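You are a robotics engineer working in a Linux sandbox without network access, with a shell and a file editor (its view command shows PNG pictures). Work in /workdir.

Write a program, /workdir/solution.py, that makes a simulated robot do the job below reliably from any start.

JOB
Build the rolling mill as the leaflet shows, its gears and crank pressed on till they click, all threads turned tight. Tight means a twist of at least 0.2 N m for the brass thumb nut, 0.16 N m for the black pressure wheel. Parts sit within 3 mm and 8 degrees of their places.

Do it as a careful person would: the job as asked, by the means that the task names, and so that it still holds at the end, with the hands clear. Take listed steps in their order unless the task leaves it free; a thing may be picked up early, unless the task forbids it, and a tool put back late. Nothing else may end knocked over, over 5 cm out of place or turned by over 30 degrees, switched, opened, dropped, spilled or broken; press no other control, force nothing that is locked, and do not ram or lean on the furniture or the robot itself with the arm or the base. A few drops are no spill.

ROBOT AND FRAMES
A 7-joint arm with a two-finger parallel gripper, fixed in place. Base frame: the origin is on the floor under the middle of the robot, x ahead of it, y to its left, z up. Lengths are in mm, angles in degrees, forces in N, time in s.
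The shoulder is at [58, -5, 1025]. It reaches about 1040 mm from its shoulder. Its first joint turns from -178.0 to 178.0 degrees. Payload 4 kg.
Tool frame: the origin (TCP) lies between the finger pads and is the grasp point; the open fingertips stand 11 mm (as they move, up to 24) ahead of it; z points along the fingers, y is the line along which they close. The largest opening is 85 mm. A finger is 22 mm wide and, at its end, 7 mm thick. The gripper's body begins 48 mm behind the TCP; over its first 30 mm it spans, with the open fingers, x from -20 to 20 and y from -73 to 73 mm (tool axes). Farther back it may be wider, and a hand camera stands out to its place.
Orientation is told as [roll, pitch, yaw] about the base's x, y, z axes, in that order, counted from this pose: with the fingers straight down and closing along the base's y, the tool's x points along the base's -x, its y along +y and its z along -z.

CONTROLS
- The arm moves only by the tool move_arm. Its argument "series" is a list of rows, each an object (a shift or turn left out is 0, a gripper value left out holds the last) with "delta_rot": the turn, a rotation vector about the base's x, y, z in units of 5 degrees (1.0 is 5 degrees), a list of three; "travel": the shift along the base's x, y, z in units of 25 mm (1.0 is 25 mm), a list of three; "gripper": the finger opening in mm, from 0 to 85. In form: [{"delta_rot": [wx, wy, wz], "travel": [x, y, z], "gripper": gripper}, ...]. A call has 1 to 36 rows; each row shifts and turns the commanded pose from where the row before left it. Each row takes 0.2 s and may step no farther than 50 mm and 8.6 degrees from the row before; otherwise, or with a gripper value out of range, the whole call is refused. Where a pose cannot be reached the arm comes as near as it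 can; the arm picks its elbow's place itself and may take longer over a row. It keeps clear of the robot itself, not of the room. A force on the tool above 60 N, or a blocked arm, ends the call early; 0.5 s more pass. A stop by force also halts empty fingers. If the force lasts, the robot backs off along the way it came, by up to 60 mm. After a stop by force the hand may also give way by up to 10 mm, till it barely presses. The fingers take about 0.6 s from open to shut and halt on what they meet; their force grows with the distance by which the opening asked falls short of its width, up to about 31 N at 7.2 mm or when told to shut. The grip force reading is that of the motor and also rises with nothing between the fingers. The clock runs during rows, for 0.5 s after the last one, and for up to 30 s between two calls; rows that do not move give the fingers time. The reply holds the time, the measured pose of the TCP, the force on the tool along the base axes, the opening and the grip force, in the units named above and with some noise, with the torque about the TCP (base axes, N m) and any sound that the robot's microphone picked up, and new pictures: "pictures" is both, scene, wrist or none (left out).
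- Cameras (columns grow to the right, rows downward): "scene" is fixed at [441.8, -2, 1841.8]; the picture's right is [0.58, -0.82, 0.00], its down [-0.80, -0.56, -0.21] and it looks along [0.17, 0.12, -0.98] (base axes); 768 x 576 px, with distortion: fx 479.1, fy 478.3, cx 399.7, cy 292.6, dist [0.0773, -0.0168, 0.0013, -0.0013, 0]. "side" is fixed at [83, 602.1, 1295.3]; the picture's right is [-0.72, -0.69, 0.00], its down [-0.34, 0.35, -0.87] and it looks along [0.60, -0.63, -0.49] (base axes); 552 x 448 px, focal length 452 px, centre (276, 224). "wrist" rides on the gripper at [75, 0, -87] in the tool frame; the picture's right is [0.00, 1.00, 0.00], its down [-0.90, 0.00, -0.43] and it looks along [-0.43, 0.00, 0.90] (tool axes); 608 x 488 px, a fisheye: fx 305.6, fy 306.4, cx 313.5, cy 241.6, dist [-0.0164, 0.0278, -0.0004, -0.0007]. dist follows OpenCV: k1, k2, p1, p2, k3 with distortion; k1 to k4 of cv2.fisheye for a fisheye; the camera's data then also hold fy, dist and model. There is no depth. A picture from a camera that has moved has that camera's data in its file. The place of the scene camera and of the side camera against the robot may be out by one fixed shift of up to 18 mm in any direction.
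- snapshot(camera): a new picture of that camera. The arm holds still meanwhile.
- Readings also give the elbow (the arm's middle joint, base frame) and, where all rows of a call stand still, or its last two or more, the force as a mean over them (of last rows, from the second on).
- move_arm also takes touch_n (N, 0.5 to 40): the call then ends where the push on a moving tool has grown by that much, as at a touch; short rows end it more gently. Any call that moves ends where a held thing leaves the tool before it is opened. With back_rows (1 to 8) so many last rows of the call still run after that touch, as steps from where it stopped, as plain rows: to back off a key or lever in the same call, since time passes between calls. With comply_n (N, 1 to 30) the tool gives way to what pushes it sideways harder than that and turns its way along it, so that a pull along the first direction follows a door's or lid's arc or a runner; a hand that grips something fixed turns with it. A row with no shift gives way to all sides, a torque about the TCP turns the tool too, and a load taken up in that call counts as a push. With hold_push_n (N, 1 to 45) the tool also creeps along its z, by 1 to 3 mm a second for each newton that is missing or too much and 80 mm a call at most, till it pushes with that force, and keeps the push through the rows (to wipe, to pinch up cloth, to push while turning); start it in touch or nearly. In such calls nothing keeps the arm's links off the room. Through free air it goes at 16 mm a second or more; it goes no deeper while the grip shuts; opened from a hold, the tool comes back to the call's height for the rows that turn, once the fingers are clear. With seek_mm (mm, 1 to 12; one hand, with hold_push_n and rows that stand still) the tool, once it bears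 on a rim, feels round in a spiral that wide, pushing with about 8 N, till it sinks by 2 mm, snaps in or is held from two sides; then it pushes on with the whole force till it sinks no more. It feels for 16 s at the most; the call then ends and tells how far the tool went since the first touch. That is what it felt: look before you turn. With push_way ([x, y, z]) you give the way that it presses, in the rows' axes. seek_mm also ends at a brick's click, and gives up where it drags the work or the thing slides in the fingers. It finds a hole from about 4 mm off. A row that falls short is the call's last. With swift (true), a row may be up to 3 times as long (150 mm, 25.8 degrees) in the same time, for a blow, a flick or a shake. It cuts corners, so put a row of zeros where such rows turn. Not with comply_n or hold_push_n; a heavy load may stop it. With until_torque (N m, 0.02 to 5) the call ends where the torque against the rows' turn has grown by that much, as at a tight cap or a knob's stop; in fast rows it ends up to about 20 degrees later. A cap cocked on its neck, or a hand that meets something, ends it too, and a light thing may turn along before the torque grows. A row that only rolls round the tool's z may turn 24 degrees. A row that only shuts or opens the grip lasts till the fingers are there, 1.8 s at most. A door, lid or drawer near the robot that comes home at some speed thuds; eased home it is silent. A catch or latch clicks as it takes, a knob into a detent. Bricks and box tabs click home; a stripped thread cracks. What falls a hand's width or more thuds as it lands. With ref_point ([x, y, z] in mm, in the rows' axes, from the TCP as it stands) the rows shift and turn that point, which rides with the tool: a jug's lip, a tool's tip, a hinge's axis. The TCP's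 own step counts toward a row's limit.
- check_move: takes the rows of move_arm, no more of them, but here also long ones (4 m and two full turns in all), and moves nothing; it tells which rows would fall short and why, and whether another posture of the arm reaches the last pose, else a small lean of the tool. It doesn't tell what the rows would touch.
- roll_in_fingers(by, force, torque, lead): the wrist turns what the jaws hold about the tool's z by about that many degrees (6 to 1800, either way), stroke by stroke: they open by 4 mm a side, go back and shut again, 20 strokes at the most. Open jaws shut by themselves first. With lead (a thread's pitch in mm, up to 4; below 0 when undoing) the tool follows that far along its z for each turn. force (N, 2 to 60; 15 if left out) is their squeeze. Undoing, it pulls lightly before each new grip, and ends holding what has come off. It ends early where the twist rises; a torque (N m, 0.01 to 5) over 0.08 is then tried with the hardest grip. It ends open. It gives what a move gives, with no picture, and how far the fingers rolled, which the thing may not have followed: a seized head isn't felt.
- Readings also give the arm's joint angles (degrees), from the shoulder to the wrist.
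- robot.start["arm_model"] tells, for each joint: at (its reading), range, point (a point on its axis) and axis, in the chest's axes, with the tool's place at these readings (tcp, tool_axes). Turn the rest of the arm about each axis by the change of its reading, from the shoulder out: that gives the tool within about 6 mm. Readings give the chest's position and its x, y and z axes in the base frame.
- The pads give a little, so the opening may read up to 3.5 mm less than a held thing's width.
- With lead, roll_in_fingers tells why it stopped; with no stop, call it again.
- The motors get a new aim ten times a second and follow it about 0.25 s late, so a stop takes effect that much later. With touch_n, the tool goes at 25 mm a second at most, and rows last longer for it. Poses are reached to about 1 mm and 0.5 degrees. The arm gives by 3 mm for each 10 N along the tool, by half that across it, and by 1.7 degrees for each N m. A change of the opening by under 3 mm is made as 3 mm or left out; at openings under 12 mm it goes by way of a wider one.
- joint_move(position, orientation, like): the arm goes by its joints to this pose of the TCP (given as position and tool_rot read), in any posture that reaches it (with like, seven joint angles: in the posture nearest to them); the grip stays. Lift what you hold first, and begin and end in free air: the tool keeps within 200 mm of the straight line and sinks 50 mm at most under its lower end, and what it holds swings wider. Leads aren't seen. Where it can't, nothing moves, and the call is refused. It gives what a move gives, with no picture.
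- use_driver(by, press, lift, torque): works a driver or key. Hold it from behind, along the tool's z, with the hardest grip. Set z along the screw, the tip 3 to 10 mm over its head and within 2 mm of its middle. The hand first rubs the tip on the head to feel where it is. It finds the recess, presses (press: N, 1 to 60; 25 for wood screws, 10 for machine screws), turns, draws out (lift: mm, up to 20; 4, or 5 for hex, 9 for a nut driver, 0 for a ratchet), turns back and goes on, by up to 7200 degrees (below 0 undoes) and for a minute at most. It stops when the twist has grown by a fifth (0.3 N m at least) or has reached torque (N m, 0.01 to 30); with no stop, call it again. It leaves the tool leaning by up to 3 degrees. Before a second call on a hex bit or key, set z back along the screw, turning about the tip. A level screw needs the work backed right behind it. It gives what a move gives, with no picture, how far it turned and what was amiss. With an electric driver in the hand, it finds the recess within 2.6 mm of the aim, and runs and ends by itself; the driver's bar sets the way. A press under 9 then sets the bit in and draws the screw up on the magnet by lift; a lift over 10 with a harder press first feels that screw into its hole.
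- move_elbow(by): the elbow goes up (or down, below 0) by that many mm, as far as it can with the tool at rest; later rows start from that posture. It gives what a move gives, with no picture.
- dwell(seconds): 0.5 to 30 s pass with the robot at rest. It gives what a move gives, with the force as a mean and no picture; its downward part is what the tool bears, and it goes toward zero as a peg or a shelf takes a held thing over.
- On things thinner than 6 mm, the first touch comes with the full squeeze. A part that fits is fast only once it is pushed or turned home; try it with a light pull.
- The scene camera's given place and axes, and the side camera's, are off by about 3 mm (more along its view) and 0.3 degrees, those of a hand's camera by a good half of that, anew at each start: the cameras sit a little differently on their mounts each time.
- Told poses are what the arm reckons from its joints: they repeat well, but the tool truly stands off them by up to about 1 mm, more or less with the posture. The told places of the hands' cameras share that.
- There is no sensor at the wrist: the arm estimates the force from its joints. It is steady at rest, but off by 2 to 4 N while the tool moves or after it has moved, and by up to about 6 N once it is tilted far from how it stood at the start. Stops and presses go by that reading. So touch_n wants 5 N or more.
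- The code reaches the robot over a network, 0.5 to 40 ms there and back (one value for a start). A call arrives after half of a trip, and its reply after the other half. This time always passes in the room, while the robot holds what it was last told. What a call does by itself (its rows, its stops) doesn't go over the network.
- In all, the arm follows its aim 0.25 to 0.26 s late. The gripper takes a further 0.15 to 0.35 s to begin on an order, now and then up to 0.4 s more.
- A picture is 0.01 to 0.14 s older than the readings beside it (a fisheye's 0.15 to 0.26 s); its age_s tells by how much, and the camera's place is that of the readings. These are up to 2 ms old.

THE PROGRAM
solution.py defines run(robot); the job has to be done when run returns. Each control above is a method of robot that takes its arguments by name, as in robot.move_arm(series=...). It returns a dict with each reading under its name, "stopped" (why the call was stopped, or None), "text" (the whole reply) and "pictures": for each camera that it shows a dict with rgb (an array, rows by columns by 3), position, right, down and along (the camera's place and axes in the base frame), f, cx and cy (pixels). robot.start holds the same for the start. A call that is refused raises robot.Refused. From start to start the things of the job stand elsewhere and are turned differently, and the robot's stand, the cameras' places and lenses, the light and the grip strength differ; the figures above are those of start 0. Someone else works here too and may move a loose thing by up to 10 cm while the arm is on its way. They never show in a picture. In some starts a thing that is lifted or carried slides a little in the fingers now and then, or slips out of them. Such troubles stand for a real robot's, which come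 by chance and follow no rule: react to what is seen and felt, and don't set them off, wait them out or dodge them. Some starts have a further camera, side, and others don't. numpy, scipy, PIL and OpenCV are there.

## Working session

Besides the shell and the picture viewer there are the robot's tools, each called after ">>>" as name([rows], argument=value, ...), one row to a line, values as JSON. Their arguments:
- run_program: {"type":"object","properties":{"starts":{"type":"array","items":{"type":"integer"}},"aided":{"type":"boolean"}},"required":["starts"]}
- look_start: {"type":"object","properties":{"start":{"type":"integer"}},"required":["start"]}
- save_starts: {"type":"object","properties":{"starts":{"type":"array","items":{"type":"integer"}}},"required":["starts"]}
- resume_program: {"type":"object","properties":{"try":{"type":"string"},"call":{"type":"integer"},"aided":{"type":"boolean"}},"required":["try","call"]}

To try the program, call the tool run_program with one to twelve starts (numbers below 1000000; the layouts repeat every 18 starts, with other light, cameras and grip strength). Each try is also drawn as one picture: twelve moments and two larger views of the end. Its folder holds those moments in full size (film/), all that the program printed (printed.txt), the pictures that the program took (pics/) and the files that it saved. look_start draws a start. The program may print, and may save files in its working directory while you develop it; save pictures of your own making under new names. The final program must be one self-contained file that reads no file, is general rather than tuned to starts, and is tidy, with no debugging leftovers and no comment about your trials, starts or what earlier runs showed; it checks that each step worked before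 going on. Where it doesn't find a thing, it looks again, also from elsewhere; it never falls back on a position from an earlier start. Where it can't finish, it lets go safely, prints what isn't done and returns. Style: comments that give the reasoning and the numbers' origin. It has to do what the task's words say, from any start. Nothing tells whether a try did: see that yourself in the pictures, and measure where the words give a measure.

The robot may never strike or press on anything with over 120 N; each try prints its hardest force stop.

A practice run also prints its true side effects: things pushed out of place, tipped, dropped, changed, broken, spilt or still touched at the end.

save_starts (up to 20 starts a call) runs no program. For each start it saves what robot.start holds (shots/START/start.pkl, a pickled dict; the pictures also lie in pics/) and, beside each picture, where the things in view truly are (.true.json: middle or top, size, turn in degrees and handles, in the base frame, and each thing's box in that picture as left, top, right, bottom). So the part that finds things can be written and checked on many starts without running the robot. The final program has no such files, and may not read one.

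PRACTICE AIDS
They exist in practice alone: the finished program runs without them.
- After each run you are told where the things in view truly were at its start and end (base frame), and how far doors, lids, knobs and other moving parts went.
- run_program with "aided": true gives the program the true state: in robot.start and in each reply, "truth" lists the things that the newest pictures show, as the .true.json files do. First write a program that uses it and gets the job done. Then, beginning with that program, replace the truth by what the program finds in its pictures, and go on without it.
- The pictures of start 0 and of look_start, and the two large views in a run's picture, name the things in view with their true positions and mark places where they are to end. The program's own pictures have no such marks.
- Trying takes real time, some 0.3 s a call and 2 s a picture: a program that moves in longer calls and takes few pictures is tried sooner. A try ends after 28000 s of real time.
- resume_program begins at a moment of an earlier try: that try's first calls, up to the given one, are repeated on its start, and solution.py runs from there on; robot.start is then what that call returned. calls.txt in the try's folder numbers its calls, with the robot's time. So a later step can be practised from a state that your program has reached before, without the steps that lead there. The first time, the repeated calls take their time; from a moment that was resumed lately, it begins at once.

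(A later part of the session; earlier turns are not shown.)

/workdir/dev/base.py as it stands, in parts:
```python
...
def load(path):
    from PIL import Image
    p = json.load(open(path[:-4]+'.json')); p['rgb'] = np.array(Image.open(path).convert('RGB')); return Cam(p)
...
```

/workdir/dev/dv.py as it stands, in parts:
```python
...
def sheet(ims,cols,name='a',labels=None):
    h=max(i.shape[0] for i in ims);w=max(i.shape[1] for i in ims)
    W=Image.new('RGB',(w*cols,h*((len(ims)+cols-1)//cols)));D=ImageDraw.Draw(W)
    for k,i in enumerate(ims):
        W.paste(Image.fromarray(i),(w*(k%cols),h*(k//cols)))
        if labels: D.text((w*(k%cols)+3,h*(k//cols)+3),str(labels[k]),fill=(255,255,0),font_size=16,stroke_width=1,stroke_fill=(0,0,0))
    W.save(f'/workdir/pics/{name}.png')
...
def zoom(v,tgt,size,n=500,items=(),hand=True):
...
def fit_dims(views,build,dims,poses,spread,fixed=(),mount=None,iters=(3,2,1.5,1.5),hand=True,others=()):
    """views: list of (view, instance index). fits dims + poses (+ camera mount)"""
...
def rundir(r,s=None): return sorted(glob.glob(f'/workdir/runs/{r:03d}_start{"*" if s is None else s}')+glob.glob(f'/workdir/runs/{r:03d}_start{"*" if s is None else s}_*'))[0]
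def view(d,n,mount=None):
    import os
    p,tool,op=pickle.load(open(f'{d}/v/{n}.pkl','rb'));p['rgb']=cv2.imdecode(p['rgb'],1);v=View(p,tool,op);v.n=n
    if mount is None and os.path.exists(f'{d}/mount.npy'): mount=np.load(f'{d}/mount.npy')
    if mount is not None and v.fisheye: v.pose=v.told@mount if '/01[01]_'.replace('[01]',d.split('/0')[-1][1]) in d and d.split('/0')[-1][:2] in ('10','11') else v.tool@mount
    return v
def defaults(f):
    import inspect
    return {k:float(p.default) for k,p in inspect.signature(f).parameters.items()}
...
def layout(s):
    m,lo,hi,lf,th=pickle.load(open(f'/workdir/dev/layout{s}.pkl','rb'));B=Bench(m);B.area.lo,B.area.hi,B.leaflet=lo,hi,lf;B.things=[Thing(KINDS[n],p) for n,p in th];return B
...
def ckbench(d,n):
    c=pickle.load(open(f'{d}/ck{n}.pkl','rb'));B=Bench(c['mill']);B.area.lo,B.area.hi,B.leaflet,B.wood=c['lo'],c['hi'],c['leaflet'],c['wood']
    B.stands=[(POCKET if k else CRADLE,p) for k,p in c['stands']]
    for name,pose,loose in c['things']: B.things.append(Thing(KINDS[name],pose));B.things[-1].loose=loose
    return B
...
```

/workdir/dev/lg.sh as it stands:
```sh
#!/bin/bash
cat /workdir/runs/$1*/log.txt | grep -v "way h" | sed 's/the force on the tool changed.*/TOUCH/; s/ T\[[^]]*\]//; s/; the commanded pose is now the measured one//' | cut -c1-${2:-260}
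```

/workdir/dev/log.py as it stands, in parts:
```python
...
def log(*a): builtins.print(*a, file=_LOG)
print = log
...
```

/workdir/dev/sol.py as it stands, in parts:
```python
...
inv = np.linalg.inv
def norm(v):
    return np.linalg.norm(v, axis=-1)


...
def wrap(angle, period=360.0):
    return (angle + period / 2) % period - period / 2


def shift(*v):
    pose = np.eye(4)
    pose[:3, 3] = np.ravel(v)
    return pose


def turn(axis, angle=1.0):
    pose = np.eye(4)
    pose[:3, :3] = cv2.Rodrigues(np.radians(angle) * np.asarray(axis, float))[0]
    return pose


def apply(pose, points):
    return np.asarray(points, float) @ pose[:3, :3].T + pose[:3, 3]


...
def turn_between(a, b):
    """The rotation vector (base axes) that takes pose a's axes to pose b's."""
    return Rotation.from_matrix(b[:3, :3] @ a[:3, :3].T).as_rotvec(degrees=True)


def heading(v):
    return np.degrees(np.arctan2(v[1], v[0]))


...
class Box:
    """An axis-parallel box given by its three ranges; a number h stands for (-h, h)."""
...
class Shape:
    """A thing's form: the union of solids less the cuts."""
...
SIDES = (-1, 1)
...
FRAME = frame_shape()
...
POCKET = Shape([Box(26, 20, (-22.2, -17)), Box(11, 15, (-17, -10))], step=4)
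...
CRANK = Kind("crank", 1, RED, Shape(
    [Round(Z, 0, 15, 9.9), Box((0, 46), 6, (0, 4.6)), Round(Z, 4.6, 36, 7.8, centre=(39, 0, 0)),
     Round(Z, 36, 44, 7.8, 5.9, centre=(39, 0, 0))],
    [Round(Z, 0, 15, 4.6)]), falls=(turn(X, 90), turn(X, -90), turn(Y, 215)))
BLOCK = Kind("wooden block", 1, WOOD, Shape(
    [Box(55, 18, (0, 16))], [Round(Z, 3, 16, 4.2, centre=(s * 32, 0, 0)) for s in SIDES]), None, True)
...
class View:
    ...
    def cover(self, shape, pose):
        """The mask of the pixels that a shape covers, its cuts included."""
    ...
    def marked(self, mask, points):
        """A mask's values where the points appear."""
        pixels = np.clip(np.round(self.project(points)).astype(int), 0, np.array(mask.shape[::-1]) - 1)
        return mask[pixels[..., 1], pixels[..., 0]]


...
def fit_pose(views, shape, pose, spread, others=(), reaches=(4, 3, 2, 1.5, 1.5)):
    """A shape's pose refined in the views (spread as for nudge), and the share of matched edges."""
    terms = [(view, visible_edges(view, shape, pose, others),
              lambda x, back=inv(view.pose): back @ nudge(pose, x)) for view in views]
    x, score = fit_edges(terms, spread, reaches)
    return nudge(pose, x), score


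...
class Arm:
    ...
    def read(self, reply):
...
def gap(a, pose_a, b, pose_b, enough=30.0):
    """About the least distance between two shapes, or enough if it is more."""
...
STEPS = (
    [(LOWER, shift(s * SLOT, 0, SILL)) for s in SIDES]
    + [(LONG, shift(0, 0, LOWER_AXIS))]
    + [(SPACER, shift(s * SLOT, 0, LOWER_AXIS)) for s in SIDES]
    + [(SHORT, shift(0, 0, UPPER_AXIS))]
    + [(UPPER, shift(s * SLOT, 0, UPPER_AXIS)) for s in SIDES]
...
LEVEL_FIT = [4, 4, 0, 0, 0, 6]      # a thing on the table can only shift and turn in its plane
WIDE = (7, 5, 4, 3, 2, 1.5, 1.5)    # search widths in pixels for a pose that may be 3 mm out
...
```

View /workdir/pics/a.png

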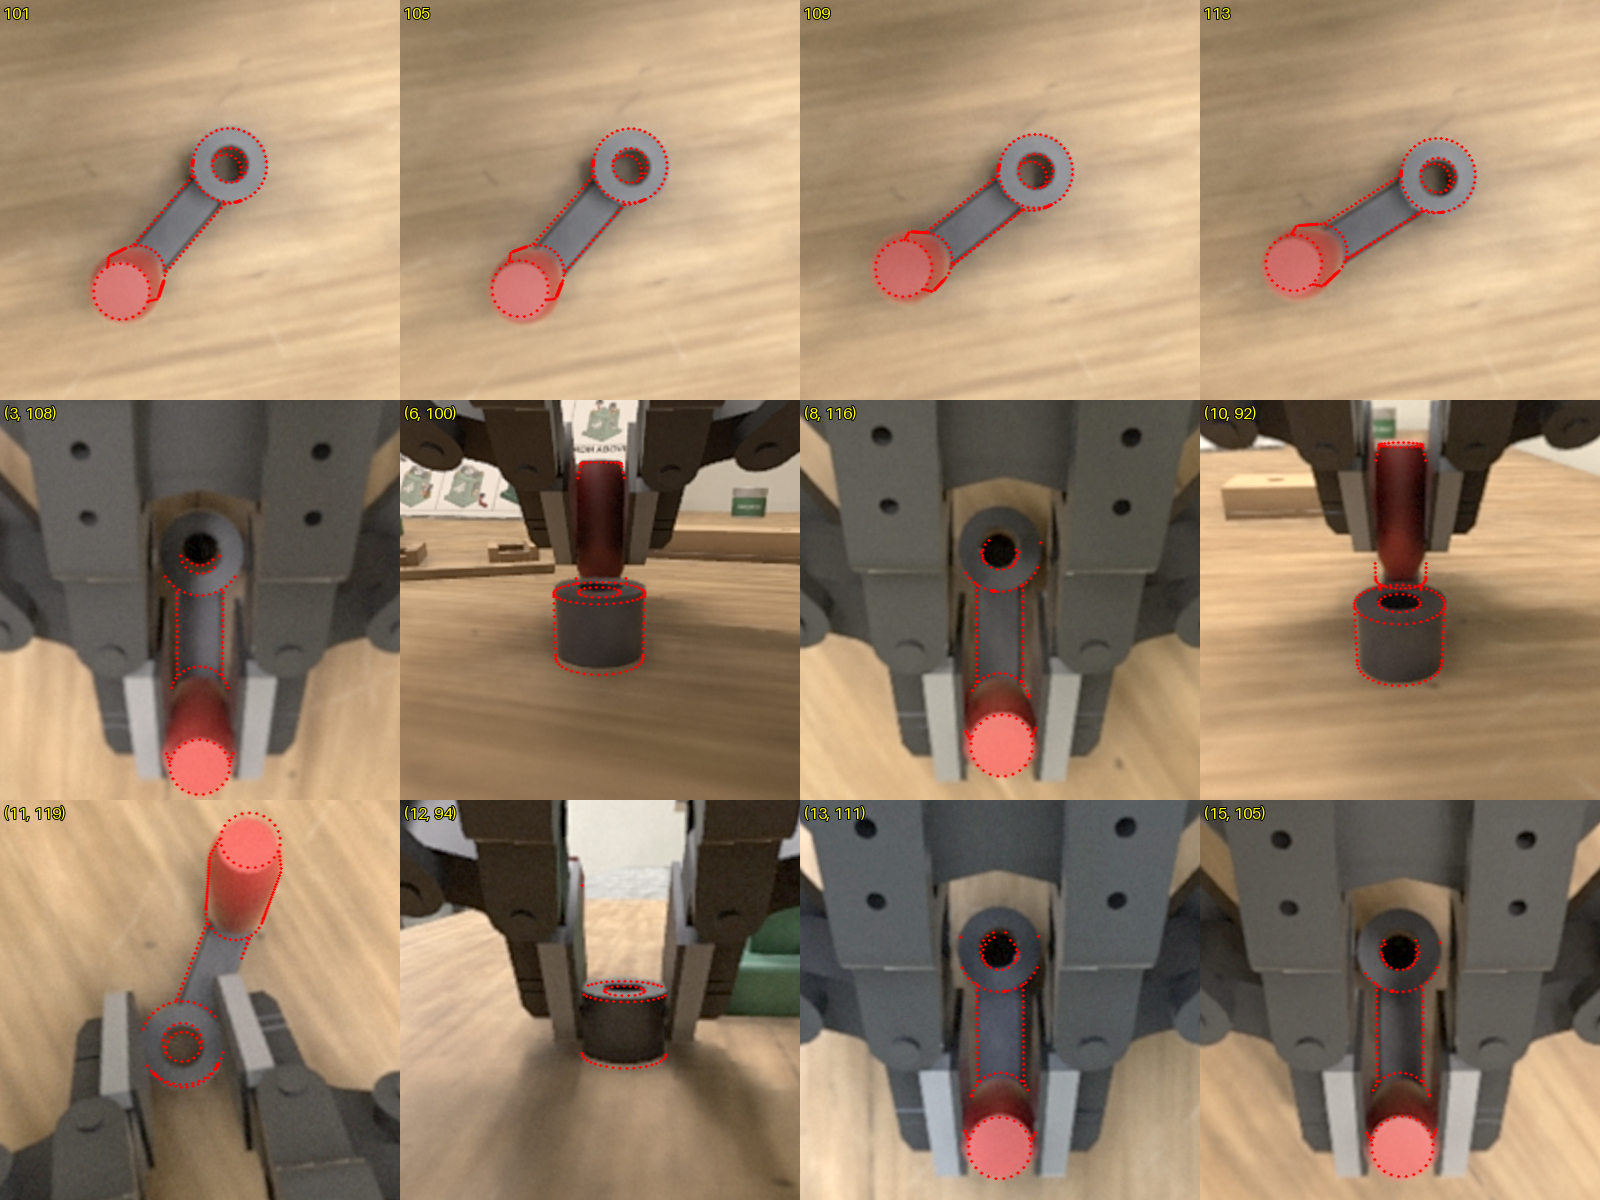

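```bash
cd /workdir/dev; cat ../runs/022_start7/log.txt | sed -n '/#280 /,/#362 /p' | grep "#\|left" | sed 's/the force on the tool changed.*/TOUCH/' | cut -c1-210
```

```text
  #280 t1315 move n3 p[11.8 -402.1 795.0] F[0.8 -3.4 -5.4] T[0.25 0.71 -0.35] o19.6 g38.0 j[46 127 47 16 38] 
  #281 t1320 move n23 pic p[84.3 -532.9 807.8] F[1.7 -1.5 7.7] T[0.57 0.04 0.29] o19.6 g38.5 j[-16 65 -22 77 107] 
  #282 t1322 move n3 p[90.5 -533.1 806.0] F[0.4 -2.3 7.9] T[0.26 0.06 0.17] o19.6 g37.6 j[-17 66 -22 76 107] 
  #283 t1323 move n3 touch_n=7 p[102.0 -532.3 804.4] F[3.5 -2.2 2.8] T[0.51 0.14 0.38] o19.6 g37.5 j[-17 67 -22 76 107] stopped in row 1: TOUCH
  #284 t1324 move n1 p[97.1 -532.6 804.2] F[4.0 -1.8 5.1] T[0.45 0.32 0.22] o19.6 g38.3 j[-17 66 -22 76 107] 
  #285 t1325 move n3 touch_n=7 p[101.2 -532.5 804.4] F[1.3 -1.6 1.2] T[0.42 -0.29 0.29] o19.6 g37.7 j[-17 67 -22 76 107] stopped in row 1: TOUCH
  #286 t1343 move n5 hold_push_n=24 seek_mm=3 push_way=[1.0 -0.0 -0.0] p[105.5 -532.0 806.8] F[-8.3 -1.9 -1.0] T[0.37 0.28 0.29] o19.6 g37.6 j[-15 71 -20 70 105] the tool went since the first touch: [2.1, 0.3, 
   left 8.5 [8.52 0.6  3.87]
  #287 t1344 move n3 touch_n=7 p[105.5 -532.2 806.8] F[0.9 -2.1 -0.9] T[0.42 0.23 0.14] o19.6 g38.0 j[-15 71 -20 70 105] stopped in row 2: TOUCH
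  #288 t1345 move n1 p[103.5 -531.7 806.8] F[5.2 -1.7 0.1] T[0.37 0.41 0.2] o19.6 g37.8 j[-15 71 -20 70 105] 
  #289 t1346 move n3 touch_n=7 p[105.6 -532.0 806.6] F[1.1 -2.9 -0.9] T[0.66 0.2 0.31] o19.6 g37.9 j[-15 72 -20 69 105] stopped in row 2: TOUCH
  #290 t1353 move n5 hold_push_n=24 seek_mm=3 push_way=[1.0 -0.0 -0.0] p[106.0 -530.3 807.4] F[-7.1 -2.9 -1.2] T[0.46 0.0 0.33] o19.6 g38.2 j[-14 73 -20 68 103] the tool went since the first touch: [0.4, 1.8, 0
   left 8.0 [ 8.02 -1.1   4.47]
  #291 t1355 move n5 pic p[82.1 -531.0 805.5] F[3.4 -3.5 3.8] T[0.37 0.38 0.44] o19.6 g38.2 j[-17 66 -22 77 108] 
  #292 t1356 move n3 p[89.4 -531.4 805.4] F[-0.4 -3.3 2.9] T[0.35 0.31 0.41] o19.6 g37.5 j[-17 66 -22 76 107] 
  #293 t1358 move n3 touch_n=7 p[104.8 -531.5 805.1] F[-0.5 -4.2 -0.7] T[0.64 -0.03 0.36] o19.6 g37.8 j[-17 68 -22 74 106] stopped in row 2: TOUCH
  #294 t1359 move n1 p[104.1 -531.1 805.2] F[3.5 -4.5 -1.3] T[0.53 -0.12 0.24] o19.6 g37.6 j[-17 68 -22 74 106] 
  #295 t1360 move n3 touch_n=7 p[104.8 -531.2 805.1] F[0.3 -3.2 -1.9] T[0.41 -0.12 0.3] o19.6 g38.0 j[-17 68 -22 74 106] stopped in row 2: TOUCH
  #296 t1377 move n5 hold_push_n=32 seek_mm=5 push_way=[1.0 -0.0 -0.0] p[105.5 -532.6 805.5] F[-7.4 -2.3 -2.2] T[0.24 0.37 0.17] o19.6 g38.1 j[-17 68 -21 73 106] the tool went since the first touch: [0.6, -1.1,
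   left 8.5 [8.52 1.2  2.57]
  #297 t1378 move n2 p[87.7 -532.0 807.8] F[1.0 -2.8 -0.6] T[0.5 -0.05 0.31] o19.6 g38.0 j[-16 66 -20 76 107] 
  #298 t1383 move n21 p[18.6 -401.6 786.5] F[1.7 0.0 -2.6] T[-0.04 0.65 -0.18] o19.6 g36.9 j[41 125 52 21 32] 
  #299 t1385 move n3 touch_n=7 p[12.1 -402.2 765.5] F[1.9 -3.0 1.0] T[0.27 0.58 -0.66] o19.6 g37.9 j[43 126 54 15 28] 
  #300 t1386 move n3 g=25.6 p[12.3 -402.2 764.0] F[2.8 -3.3 1.7] T[0.44 0.45 -0.53] o25.6 g0.0 j[43 126 54 15 28] 
  #301 t1388 move n3 p[11.8 -401.4 803.5] F[1.9 -2.3 -2.9] T[0.22 0.69 -0.59] o25.6 g0.0 j[43 127 54 20 33] 
  #302 t1394 move n27 pic g=35.8 p[1.0 -345.1 812.7] F[1.5 -2.2 -0.4] T[0.46 0.45 -0.1] o35.6 g0.1 j[16 123 -15 30 15] 
  #303 t1399 move n24 g=35.8 p[11.0 -402.8 813.7] F[1.9 -3.0 -0.3] T[0.39 0.38 -0.42] o35.6 g0.1 j[24 116 42 41 39] 
  #304 t1402 move n4 touch_n=7 p[11.4 -403.3 765.3] F[1.5 -1.5 0.7] T[0.07 0.44 -0.27] o35.6 g0.0 j[24 115 43 36 35] 
  #305 t1404 move n4 pic g=0.0 p[11.4 -403.2 765.4] F[1.5 -1.3 1.1] T[0.07 0.46 -0.29] o19.6 g37.9 j[24 115 43 36 35] 
  #306 t1405 move n3 p[11.5 -403.3 795.1] F[-0.3 -3.2 -4.2] T[0.36 0.69 -0.36] o19.6 g37.3 j[24 115 43 39 38] 
  #307 t1410 move n23 pic p[82.2 -532.6 805.2] F[0.8 -0.7 8.3] T[0.44 0.03 0.45] o19.6 g37.4 j[-14 48 -25 96 96] 
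  #308 t1411 move n3 p[89.6 -534.1 803.9] F[-1.7 -2.8 8.1] T[0.37 0.11 0.21] o19.6 g37.8 j[-14 48 -25 96 96] 
  #309 t1413 move n3 touch_n=7 p[102.2 -533.9 802.7] F[-0.7 -4.2 1.8] T[0.45 0.25 0.34] o19.6 g37.5 j[-14 50 -25 94 95] stopped in row 1: TOUCH
  #310 t1414 move n1 p[99.3 -533.6 802.7] F[2.8 -3.9 0.8] T[0.43 0.26 0.51] o19.6 g38.0 j[-14 50 -25 94 95] 
  #311 t1415 move n3 touch_n=7 p[102.3 -533.9 802.9] F[0.6 -3.9 0.4] T[0.51 -0.03 0.37] o19.6 g38.4 j[-14 50 -25 93 95] stopped in row 1: TOUCH
  #312 t1432 move n5 hold_push_n=24 seek_mm=3 push_way=[1.0 -0.0 -0.0] p[103.0 -536.8 803.5] F[-7.9 -2.7 0.6] T[0.46 0.41 0.56] o19.6 g37.9 j[-14 46 -23 97 95] the tool went since the first touch: [0.8, -2.8, 0
   left 10.3 [10.32  3.87  3.07]
  #313 t1433 move n4 pic p[86.8 -538.2 803.1] F[1.2 -1.7 3.4] T[0.38 0.29 0.24] o19.6 g37.4 j[-15 48 -25 95 96] 
  #314 t1435 move n3 p[88.7 -534.0 802.9] F[1.0 -6.5 5.8] T[0.48 0.17 0.57] o19.6 g37.7 j[-14 49 -24 95 96] 
  #315 t1436 move n3 touch_n=7 p[102.5 -534.2 802.4] F[-0.7 -3.3 0.2] T[0.31 -0.06 0.16] o19.6 g38.2 j[-15 50 -25 94 95] stopped in row 1: TOUCH
  #316 t1437 move n1 p[99.6 -534.3 802.8] F[0.2 -5.6 0.5] T[0.61 0.07 0.54] o19.6 g38.2 j[-15 50 -25 94 95] 
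  #317 t1438 move n3 touch_n=7 p[102.7 -534.4 802.5] F[-0.5 -3.1 -0.2] T[0.42 0.02 0.41] o19.6 g37.6 j[-15 50 -25 93 95] stopped in row 2: TOUCH
  #318 t1446 move n5 hold_push_n=32 seek_mm=5 push_way=[1.0 -0.0 -0.0] p[103.5 -534.1 803.9] F[-7.7 -2.1 -0.4] T[0.55 0.27 0.3] o19.6 g37.9 j[-14 52 -23 91 95] the tool went since the first touch: [1.1, 0.3, 1.
   left 9.8 [9.82 1.17 3.47]
  #319 t1448 move n2 p[79.7 -534.0 804.1] F[2.0 -2.8 -0.7] T[0.55 0.2 0.25] o19.6 g37.9 j[-13 50 -22 93 96] 
  #320 t1452 move n21 p[11.7 -403.5 784.9] F[1.5 -2.4 -2.5] T[0.16 0.52 -0.07] o19.6 g37.7 j[25 115 42 38 37] 
  #321 t1454 move n3 touch_n=7 p[12.6 -404.3 767.0] F[0.8 -2.0 -0.6] T[0.29 0.25 -0.18] o19.6 g38.5 j[25 115 43 36 36] stopped in row 2: TOUCH
  #322 t1455 move n1 p[12.3 -403.8 771.6] F[1.6 -0.8 -3.8] T[0.04 0.62 -0.39] o19.6 g37.7 j[25 115 43 36 36] 
  #323 t1456 move n3 touch_n=7 p[12.0 -403.8 767.3] F[0.5 -0.2 -2.1] T[0.15 0.6 -0.14] o19.6 g38.4 j[25 115 43 36 36] stopped in row 2: TOUCH
  #324 t1457 move n3 g=25.6 p[11.9 -403.8 767.3] F[0.4 -0.3 -2.4] T[0.12 0.62 -0.14] o25.6 g0.1 j[25 115 43 36 36] 
  #325 t1458 move n3 p[12.3 -403.7 806.9] F[1.3 -1.7 -3.0] T[0.26 0.67 -0.47] o25.6 g0.1 j[24 115 42 40 40] 
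  #326 t1464 move n25 pic g=35.8 p[1.9 -344.2 812.4] F[3.0 -3.5 -2.0] T[0.43 0.52 -0.12] o35.6 g0.0 j[17 123 -16 30 16] 
  #327 t1469 move n22 g=35.8 p[11.1 -401.0 814.9] F[1.2 -2.2 -0.9] T[0.22 0.39 -0.44] o35.6 g0.1 j[19 110 34 48 43] 
  #328 t1472 move n4 touch_n=7 p[10.6 -401.8 765.9] F[-0.1 -1.9 -1.3] T[0.34 0.28 -0.24] o35.6 g0.0 j[19 110 34 42 40] 
  #329 t1474 move n4 pic g=0.0 p[10.8 -401.9 766.1] F[0.3 -1.9 -0.7] T[0.38 0.21 -0.15] o19.6 g37.6 j[19 109 34 42 40] 
  #330 t1475 move n3 p[11.2 -401.5 796.2] F[1.4 -1.4 -3.7] T[0.33 0.65 -0.47] o19.6 g37.9 j[19 109 34 46 42] 
  #331 t1480 move n23 pic p[80.6 -532.4 804.3] F[0.8 -1.3 8.6] T[0.38 0.17 0.33] o19.6 g38.1 j[-16 49 -27 96 98] 
  #332 t1482 move n3 p[86.7 -533.0 803.6] F[-2.3 -2.5 7.5] T[0.28 -0.02 0.29] o19.6 g37.9 j[-16 50 -27 95 98] 
  #333 t1483 move n3 touch_n=7 p[101.8 -533.5 801.5] F[-1.4 -3.5 1.4] T[0.34 -0.01 0.16] o19.6 g37.9 j[-16 52 -27 93 97] stopped in row 2: TOUCH
  #334 t1484 move n1 p[100.5 -533.1 801.4] F[2.4 -2.9 0.0] T[0.37 0.06 0.16] o19.6 g38.1 j[-16 52 -27 93 97] 
  #335 t1485 move n3 touch_n=7 p[101.9 -533.2 801.7] F[0.4 -2.8 -0.1] T[0.27 0.08 0.46] o19.6 g37.6 j[-16 52 -27 92 97] stopped in row 2: TOUCH
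  #336 t1493 move n5 hold_push_n=24 seek_mm=3 push_way=[1.0 -0.0 -0.0] p[102.5 -533.9 802.8] F[-7.3 -3.5 -0.7] T[0.61 -0.05 0.37] o19.6 g38.0 j[-16 54 -26 90 97] the tool went since the first touch: [0.5, -0.9,
   left 10.2 [10.22  1.7   3.64]
  #337 t1495 move n4 pic p[81.0 -532.9 802.0] F[1.6 -3.8 4.0] T[0.45 0.11 0.62] o19.6 g37.2 j[-16 49 -26 96 98] 
  #338 t1496 move n3 p[87.4 -532.7 800.4] F[-2.0 -3.6 6.4] T[0.15 0.1 0.19] o20.0 g37.5 j[-16 50 -26 94 97] 
  #339 t1497 move n3 touch_n=7 p[93.8 -532.7 800.0] F[-1.1 -2.6 -0.8] T[0.39 -0.24 0.28] o20.0 g37.6 j[-16 51 -27 93 97] stopped in row 1: TOUCH
  #340 t1498 move n1 p[89.8 -532.8 800.0] F[2.0 -3.8 -1.1] T[0.36 0.26 0.48] o20.0 g37.4 j[-16 51 -26 94 97] 
  #341 t1499 move n3 touch_n=7 p[94.0 -533.2 800.1] F[0.4 -3.2 0.3] T[0.51 0.1 0.38] o20.0 g38.4 j[-16 51 -27 93 97] stopped in row 1: TOUCH
  #342 t1505 move n5 hold_push_n=32 seek_mm=5 push_way=[1.0 -0.0 -0.0] p[110.2 -534.8 804.9] F[-17.5 -2.8 0.7] T[0.51 0.05 0.26] o20.0 g37.8 j[-14 52 -22 91 94] the tool went since the first touch: [16.0, -1.8,
   left 2.5 [2.52 2.59 5.74]
  #343 t1506 move n3 touch_n=7 p[110.2 -535.0 805.0] F[-3.9 -3.5 -1.1] T[0.54 0.07 0.29] o20.0 g37.4 j[-14 52 -22 91 93] 
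  #344 t1514 move n5 hold_push_n=32 seek_mm=5 push_way=[1.0 -0.0 -0.0] p[111.2 -534.5 805.4] F[-8.4 -3.7 -0.9] T[0.38 0.17 0.26] o20.0 g37.9 j[-13 53 -22 90 92] the tool went since the first touch: [0.9, 0.6, 0
   left 1.5 [1.52 2.29 6.24]
  #345 t1515 move n2 p[88.6 -534.8 806.6] F[2.4 -2.9 1.4] T[0.46 0.22 0.32] o20.0 g37.9 j[-13 51 -21 92 94] 
  #346 t1519 move n18 p[10.3 -402.5 786.9] F[0.6 -2.8 -1.2] T[0.42 0.38 -0.35] o20.0 g37.5 j[20 110 34 44 42] 
  #347 t1521 move n3 touch_n=7 p[10.6 -401.9 765.9] F[-0.9 -2.3 4.8] T[0.42 -0.06 -0.36] o20.0 g37.9 j[20 110 34 42 40] 
  #348 t1522 move n3 g=25.6 p[11.1 -402.6 765.6] F[-0.9 -3.0 2.8] T[0.43 0.24 -0.35] o25.2 g0.1 j[20 110 34 41 40] 
  #349 t1523 move n3 p[11.0 -402.3 804.1] F[0.7 -2.1 -1.9] T[0.18 0.36 -0.44] o25.2 g0.1 j[20 110 34 46 43] 
  #350 t1529 move n23 pic g=35.8 p[2.4 -336.9 812.4] F[2.3 -2.9 -0.2] T[0.58 0.5 -0.07] o36.4 g0.0 j[18 125 -16 30 17] 
  #351 t1534 move n22 g=35.8 p[12.9 -402.3 812.6] F[-0.9 -1.3 -1.2] T[0.24 0.17 -0.16] o36.4 g0.1 j[21 102 31 58 38] 
  #352 t1537 move n4 touch_n=7 p[12.4 -401.9 764.4] F[-0.6 -0.1 -0.5] T[0.03 0.18 -0.07] o36.4 g0.2 j[21 101 31 54 35] 
  #353 t1538 move n4 pic g=0.0 p[12.5 -401.9 764.5] F[-0.4 0.1 -0.3] T[0.01 0.21 -0.06] o19.6 g37.7 j[21 101 31 54 35] 
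  #354 t1540 move n3 p[12.6 -402.1 795.1] F[1.1 -2.5 -2.6] T[0.38 0.63 -0.46] o19.6 g38.2 j[21 102 31 57 37] 
  #355 t1545 move n24 pic p[84.1 -533.7 806.2] F[0.8 -3.3 9.0] T[0.65 -0.13 0.47] o19.6 g37.7 j[-9 46 -25 98 96] 
  #356 t1546 move n3 p[90.1 -533.8 803.0] F[-1.0 -2.2 4.6] T[0.3 0.07 0.42] o19.6 g37.4 j[-9 47 -25 96 96] 
  #357 t1548 move n3 touch_n=7 p[100.6 -534.6 802.8] F[2.3 -1.8 3.2] T[0.38 0.13 0.42] o19.6 g37.3 j[-9 48 -25 96 96] stopped in row 1: TOUCH
  #358 t1548 move n1 p[96.4 -533.9 802.2] F[3.1 -3.8 3.1] T[0.64 0.33 0.4] o19.6 g38.1 j[-9 48 -25 96 96] 
  #359 t1550 move n3 touch_n=7 p[98.8 -534.1 802.1] F[0.1 -3.5 2.8] T[0.29 -0.01 0.29] o19.6 g37.2 j[-9 48 -25 96 95] stopped in row 1: TOUCH
  #360 t1553 move n5 hold_push_n=24 seek_mm=3 push_way=[1.0 -0.0 -0.0] p[116.2 -534.3 803.2] F[-10.4 -3.9 0.7] T[0.36 0.02 0.13] o19.6 g38.0 j[-9 49 -25 94 94] the tool went since the first touch: [17.2, -0.2, 
   left -2.0 [-1.98  0.4   1.12]
  #361 t1555 move n3 g=25.6 p[116.2 -534.3 803.2] F[-0.8 -2.9 -0.5] T[0.37 0.04 0.12] o25.6 g0.1 j[-9 49 -25 94 94] 
  #362 t1556 move n3 p[76.7 -534.0 803.0] F[2.9 -3.0 0.3] T[0.39 0.36 0.33] o25.6 g0.0 j[-8 46 -23 98 96] 
```

```bash
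cd /workdir/dev; cat > t4.py <<'E'
from dv import *
for s in range(18):
    B=layout(s);B.stands=[(t.kind.stand,t.pose) for t in B.things if t.kind.stand]
    obs=[(sh,p) for sh,p in B.stands if sh is POCKET]+[(t.shape,t.pose) for t in B.things if t.kind is BLOCK]
    seat=STEPS[-1][1]
    g=lambda x,r:min(gap(CRANK.shape,B.mill@shift(x,0,0)@seat@turn(Z,r),sh,p) for sh,p in obs)
    print(s,[apply(inv(B.mill),p[:3,3])[:2].round().tolist() for sh,p in obs],np.array([g(x,0) for x in (0,10,19,24,32)]),np.array([g(32,r) for r in (-30,-15,15,30)]))
E
python3 t4.py
```

```text
0 [[177.0, -46.0], [223.0, -64.0], [305.0, 20.0]] [30.   30.   25.95 22.39 15.84] [12.67 14.19 23.32 26.72]
1 [[50.0, -122.0], [100.0, -125.0], [305.0, 20.0]] [30. 30. 30. 30. 30.] [30. 30. 30. 30.]
2 [[71.0, -103.0], [121.0, -102.0], [305.0, 20.0]] [30. 30. 30. 30. 30.] [30. 30. 30. 30.]
3 [[229.0, -40.0], [180.0, -50.0], [305.0, 20.0]] [30.   30.   29.67 28.6  27.58] [12.73 20.21 30.   30.  ]
4 [[117.0, -56.0], [165.0, -46.0], [306.0, 20.0]] [26.66 24.76 23.17 22.38 21.6 ] [ 9.34 13.62 29.55 30.  ]
5 [[111.0, -143.0], [61.0, -147.0], [305.0, 20.0]] [30. 30. 30. 30. 30.] [30. 30. 30. 30.]
6 [[168.0, -68.0], [211.0, -41.0], [305.0, 20.0]] [30. 30. 30. 30. 30.] [24.64 29.13 30.   30.  ]
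7 [[104.0, 16.0], [153.0, 10.0], [304.0, 20.0]] [-4.84 -5.19 -5.19 -5.19 -5.19] [ 9.3   1.02 -3.69 -1.24]
8 [[187.0, -59.0], [236.0, -61.0], [305.0, 20.0]] [30. 30. 30. 30. 30.] [17.55 21.98 30.   30.  ]
9 [[85.0, -86.0], [128.0, -111.0], [325.0, 79.0]] [30. 30. 30. 30. 30.] [25.34 30.   30.   30.  ]
10 [[162.0, -67.0], [113.0, -56.0], [305.0, 20.0]] [24.94 20.44 22.44 23.55 25.09] [ 9.14 11.5  30.   30.  ]
11 [[180.0, -71.0], [133.0, -51.0], [306.0, 20.0]] [13.12 16.96 17.19 17.19 16.31] [ 7.45  9.17 20.81 23.3 ]
12 [[187.0, -44.0], [231.0, -68.0], [305.0, 20.0]] [30.   30.   30.   28.81 23.13] [17.59 19.8  26.82 30.  ]
13 [[193.0, -53.0], [143.0, -56.0], [305.0, 20.0]] [30.   29.78 29.09 28.74 28.05] [11.76 17.24 30.   30.  ]
14 [[180.0, -44.0], [230.0, -46.0], [305.0, 20.0]] [30.   30.   25.15 20.47 14.67] [12.15 12.47 24.73 30.  ]
15 [[191.0, -53.0], [142.0, -55.0], [305.0, 20.0]] [29.42 28.8  28.18 27.87 27.26] [11.16 15.95 30.   30.  ]
16 [[159.0, -127.0], [207.0, -111.0], [284.0, 107.0]] [30. 30. 30. 30. 30.] [30. 30. 30. 30.]
17 [[114.0, -48.0], [162.0, -37.0], [305.0, 20.0]] [19.64 17.62 16.02 14.97 13.83] [ 4.26  6.58 22.3  30.  ]
```

```bash
cd /workdir/dev; grep "CHECK crank" ../runs/022_start7/log.txt; cat > t3.py <<'E'
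from dv import *
d=rundir(22,7);B=ckbench(d,364);ims=[];lab=[]
it=[(s,p) for s,p in B.stands if s is POCKET]
for n in (97,102,106,114,115):
    v=view(d,n);ims.append(zoom(v,apply(B.mill,[115,10,12]),150,520,it if n!=115 else []));lab.append(n)
ims.append(zoom(v,apply(B.mill,[115,10,12]),150,520,it+[(CRANK.shape,B.mill@STEPS[-1][1])]));lab.append(n)
for s,p in it: print(apply(inv(B.mill),p[:3,3]),heading((inv(B.mill)@p)[:3,0]))
sheet(ims,3,labels=lab)
E
python3 t3.py
```

```text
CHECK crank 115 [0.96] [1.89 0.46 0.  ] 0.9 0.51
[154.16   9.56  22.2 ] 173.38616526241705
[104.45  16.48  22.2 ] 173.74441816014644
```

View /workdir/pics/a.png

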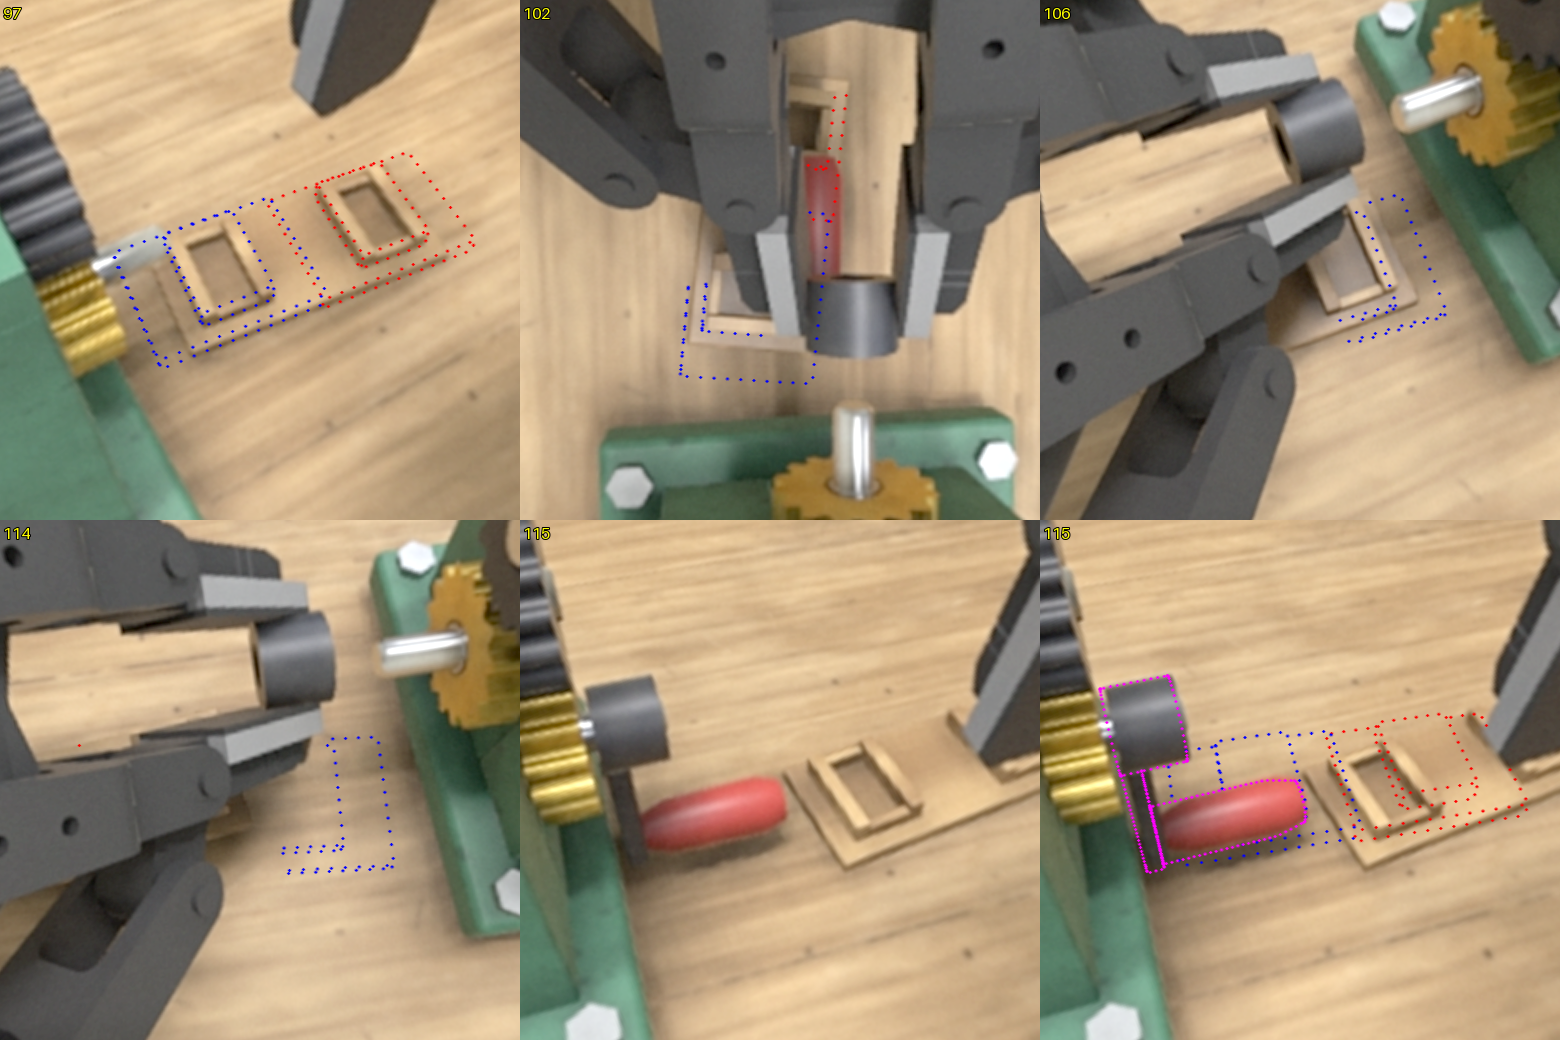

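```bash
cd /workdir/dev; cat > t3.py <<'E'
from dv import *
import os
c=[]
for s in (3,6,8,10,11,12,13,15,17):
    d=rundir(22,s);L=open(d+'/log.txt').read();ck=int(re.findall(r'== ck (\d+) crank',L)[0]);B=ckbench(d,ck)
    n0=int(re.findall(r'view (\d+)',L[L.index('== ck %d crank'%ck):])[0])
    P=[p for sh,p in B.stands if sh is POCKET];m=(P[0][:3,3]+P[1][:3,3])/2;m[2]=B.level
    ax=P[0][:3,3]-P[1][:3,3]
    if ax@B.mill[:3,0]<0: ax=-ax
    pose=shift(m)@turn(Z,heading(ax));print(s,norm(ax).round(1),[round(wrap(heading(p[:3,0])-heading(ax),180),1) for p in P])
    for n in range(n0-2,n0+12):
        if not os.path.exists(f'{d}/v/{n}.pkl'): continue
        v=view(d,n);pts=apply(pose,[[x,y,5] for x in range(-45,46,10) for y in (-18,0,18)])
        if v.marked(v.open_pixels&~v.cover(FRAME,B.mill),pts).mean()>.9: c.append((norm(v.eye-m),s,n,v,pose))
c.sort(key=lambda e:e[0]);c=c[:12]
pickle.dump([(s,n,p) for _,s,n,v,p in c],open('/tmp/tray.pkl','wb'))
sheet([zoom(v,p[:3,3],110,400) for _,s,n,v,p in c],4,labels=[(s,n) for _,s,n,v,p in c])
E
python3 t3.py
```

```text
3 50.5 [np.float64(-0.6), np.float64(2.6)]
6 50.0 [np.float64(2.0), np.float64(1.9)]
8 50.0 [np.float64(1.3), np.float64(0.9)]
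10 50.3 [np.float64(1.2), np.float64(2.0)]
11 50.5 [np.float64(1.8), np.float64(2.3)]
12 49.6 [np.float64(-0.4), np.float64(-0.2)]
13 49.6 [np.float64(1.5), np.float64(0.8)]
15 50.1 [np.float64(1.5), np.float64(3.1)]
17 50.0 [np.float64(1.1), np.float64(-0.8)]
```

View /workdir/pics/a.png

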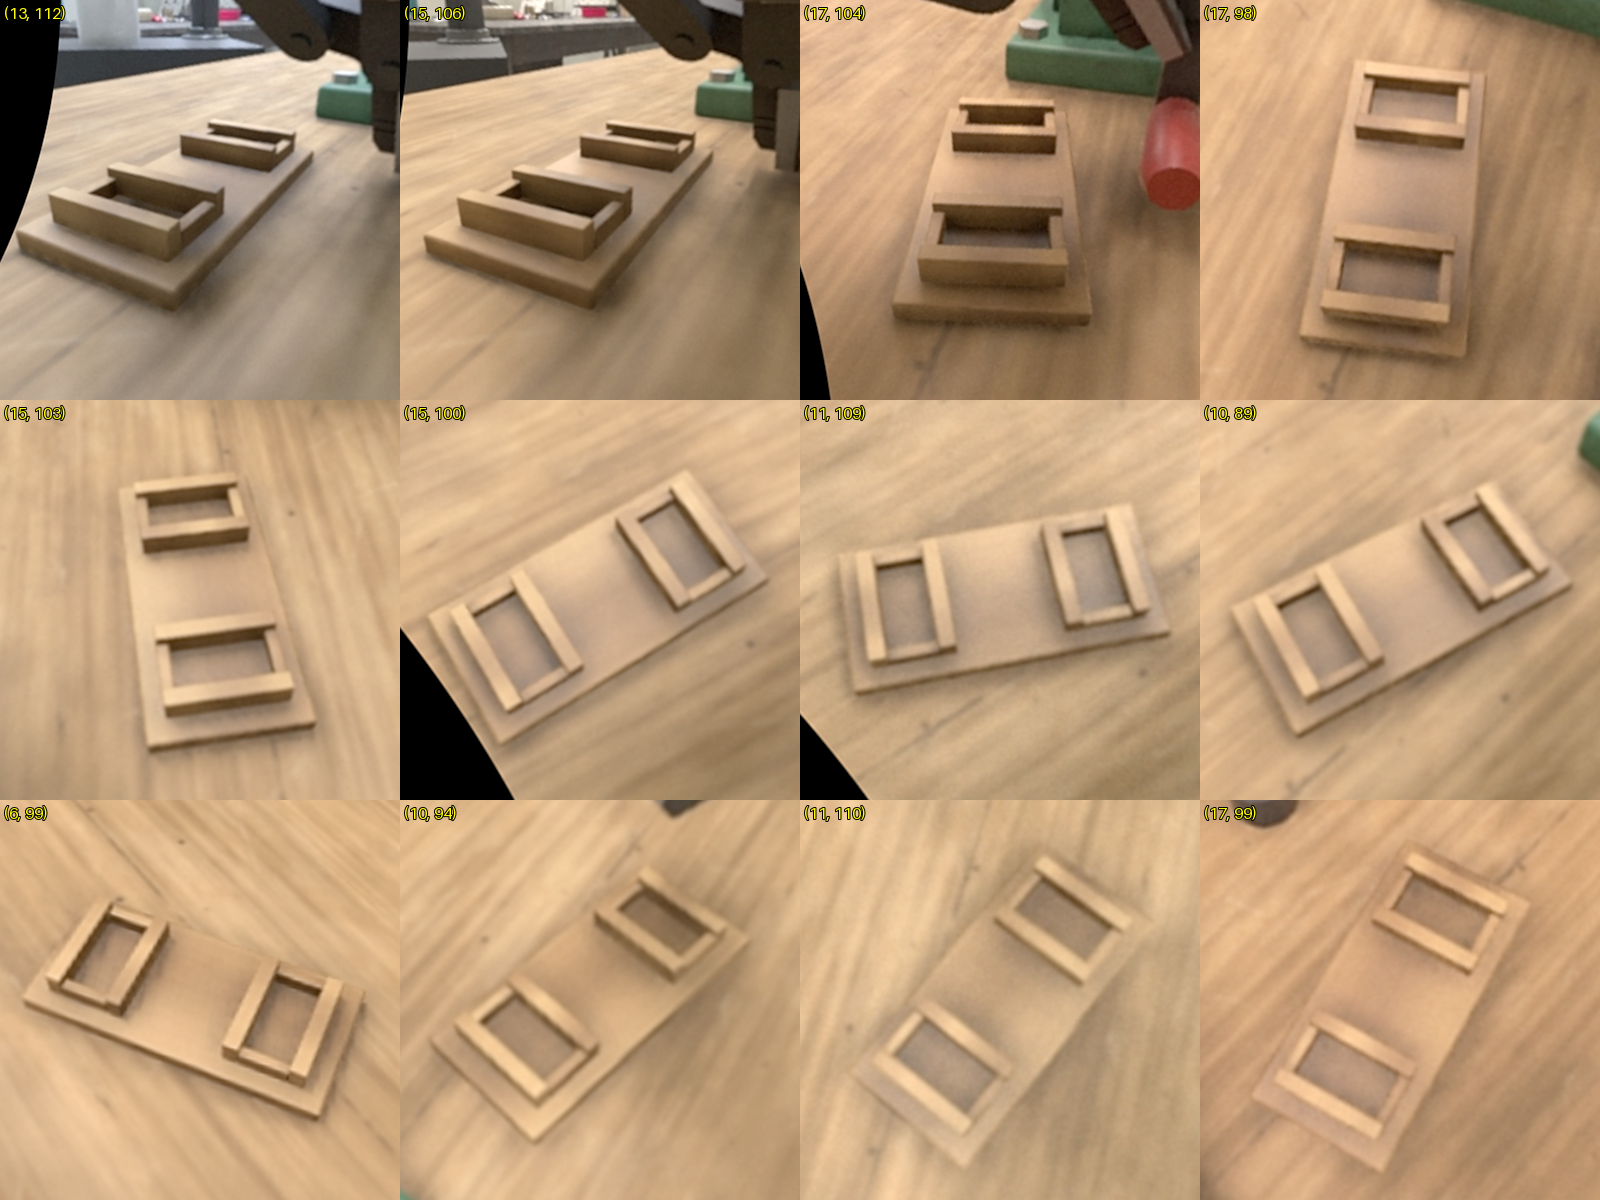

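```bash
cd /workdir/dev; cat > t5.py <<'E'
from dv import *
c=pickle.load(open('/tmp/tray.pkl','rb'));S=sorted({s for s,n,p in c})
def tray(a=42,b=18.5,t=5,h=11,w=14,xo=11,xi=6.5):
    return Shape([Box(a,b,(0,t))]+[Box((s*25+u*xi,s*25+u*xo),w,(t,h)) for s in SIDES for u in SIDES])
V=[(view(rundir(22,s),n),S.index(s)) for s,n,p in c];P=[[p for s2,n,p in c if s2==s][0] for s in S]
dims,poses,_=fit_dims(V,tray,defaults(tray),P,[1,1,0,0,0,1],iters=(4,3,2,1.5,1.5))
for v,i in V: 
    p,sc=fit_pose([v],tray(**dims),P[i],LEVEL_FIT,reaches=WIDE[1:]);print(round(sc,2),(p-P[i])[:3,3],turn_between(P[i],p)[2].round(1))
E
python3 t5.py
```

```text
a=41.61, b=19.60, t=5.73, h=12.54, w=14.80, xo=10.87, xi=6.68 | score 0.66 rms 0.46
  pose [641.29 103.42 738.28] yaw -14.58 [0. 0. 1.]
  pose [566.88 169.96 739.58] yaw -57.55 [0. 0. 1.]
  pose [684.6  120.16 739.18] yaw -68.91 [0. 0. 1.]
  pose [626.31  44.87 739.58] yaw -39.60 [0. 0. 1.]
  pose [521.36 225.35 739.78] yaw -41.79 [0. 0. 1.]
  pose [720.61 110.63 739.58] yaw -31.71 [0. 0. 1.]
0.59 [-0.35 -0.37  0.  ] 1.7
0.6 [0.71 0.33 0.  ] 0.8
0.71 [-0.05  0.36  0.  ] -0.0
0.8 [0.2  0.68 0.  ] -0.2
0.83 [1.16 0.36 0.  ] 0.7
0.82 [0.96 0.38 0.  ] 0.7
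0.8 [0.05 0.08 0.  ] 1.2
0.79 [1.22 1.08 0.  ] 0.5
0.76 [-1.35 -1.81  0.  ] 1.5
0.7 [0.91 0.51 0.  ] 0.3
0.69 [-0.89 -1.15  0.  ] 0.9
0.77 [-0.15  1.28  0.  ] -0.2
```

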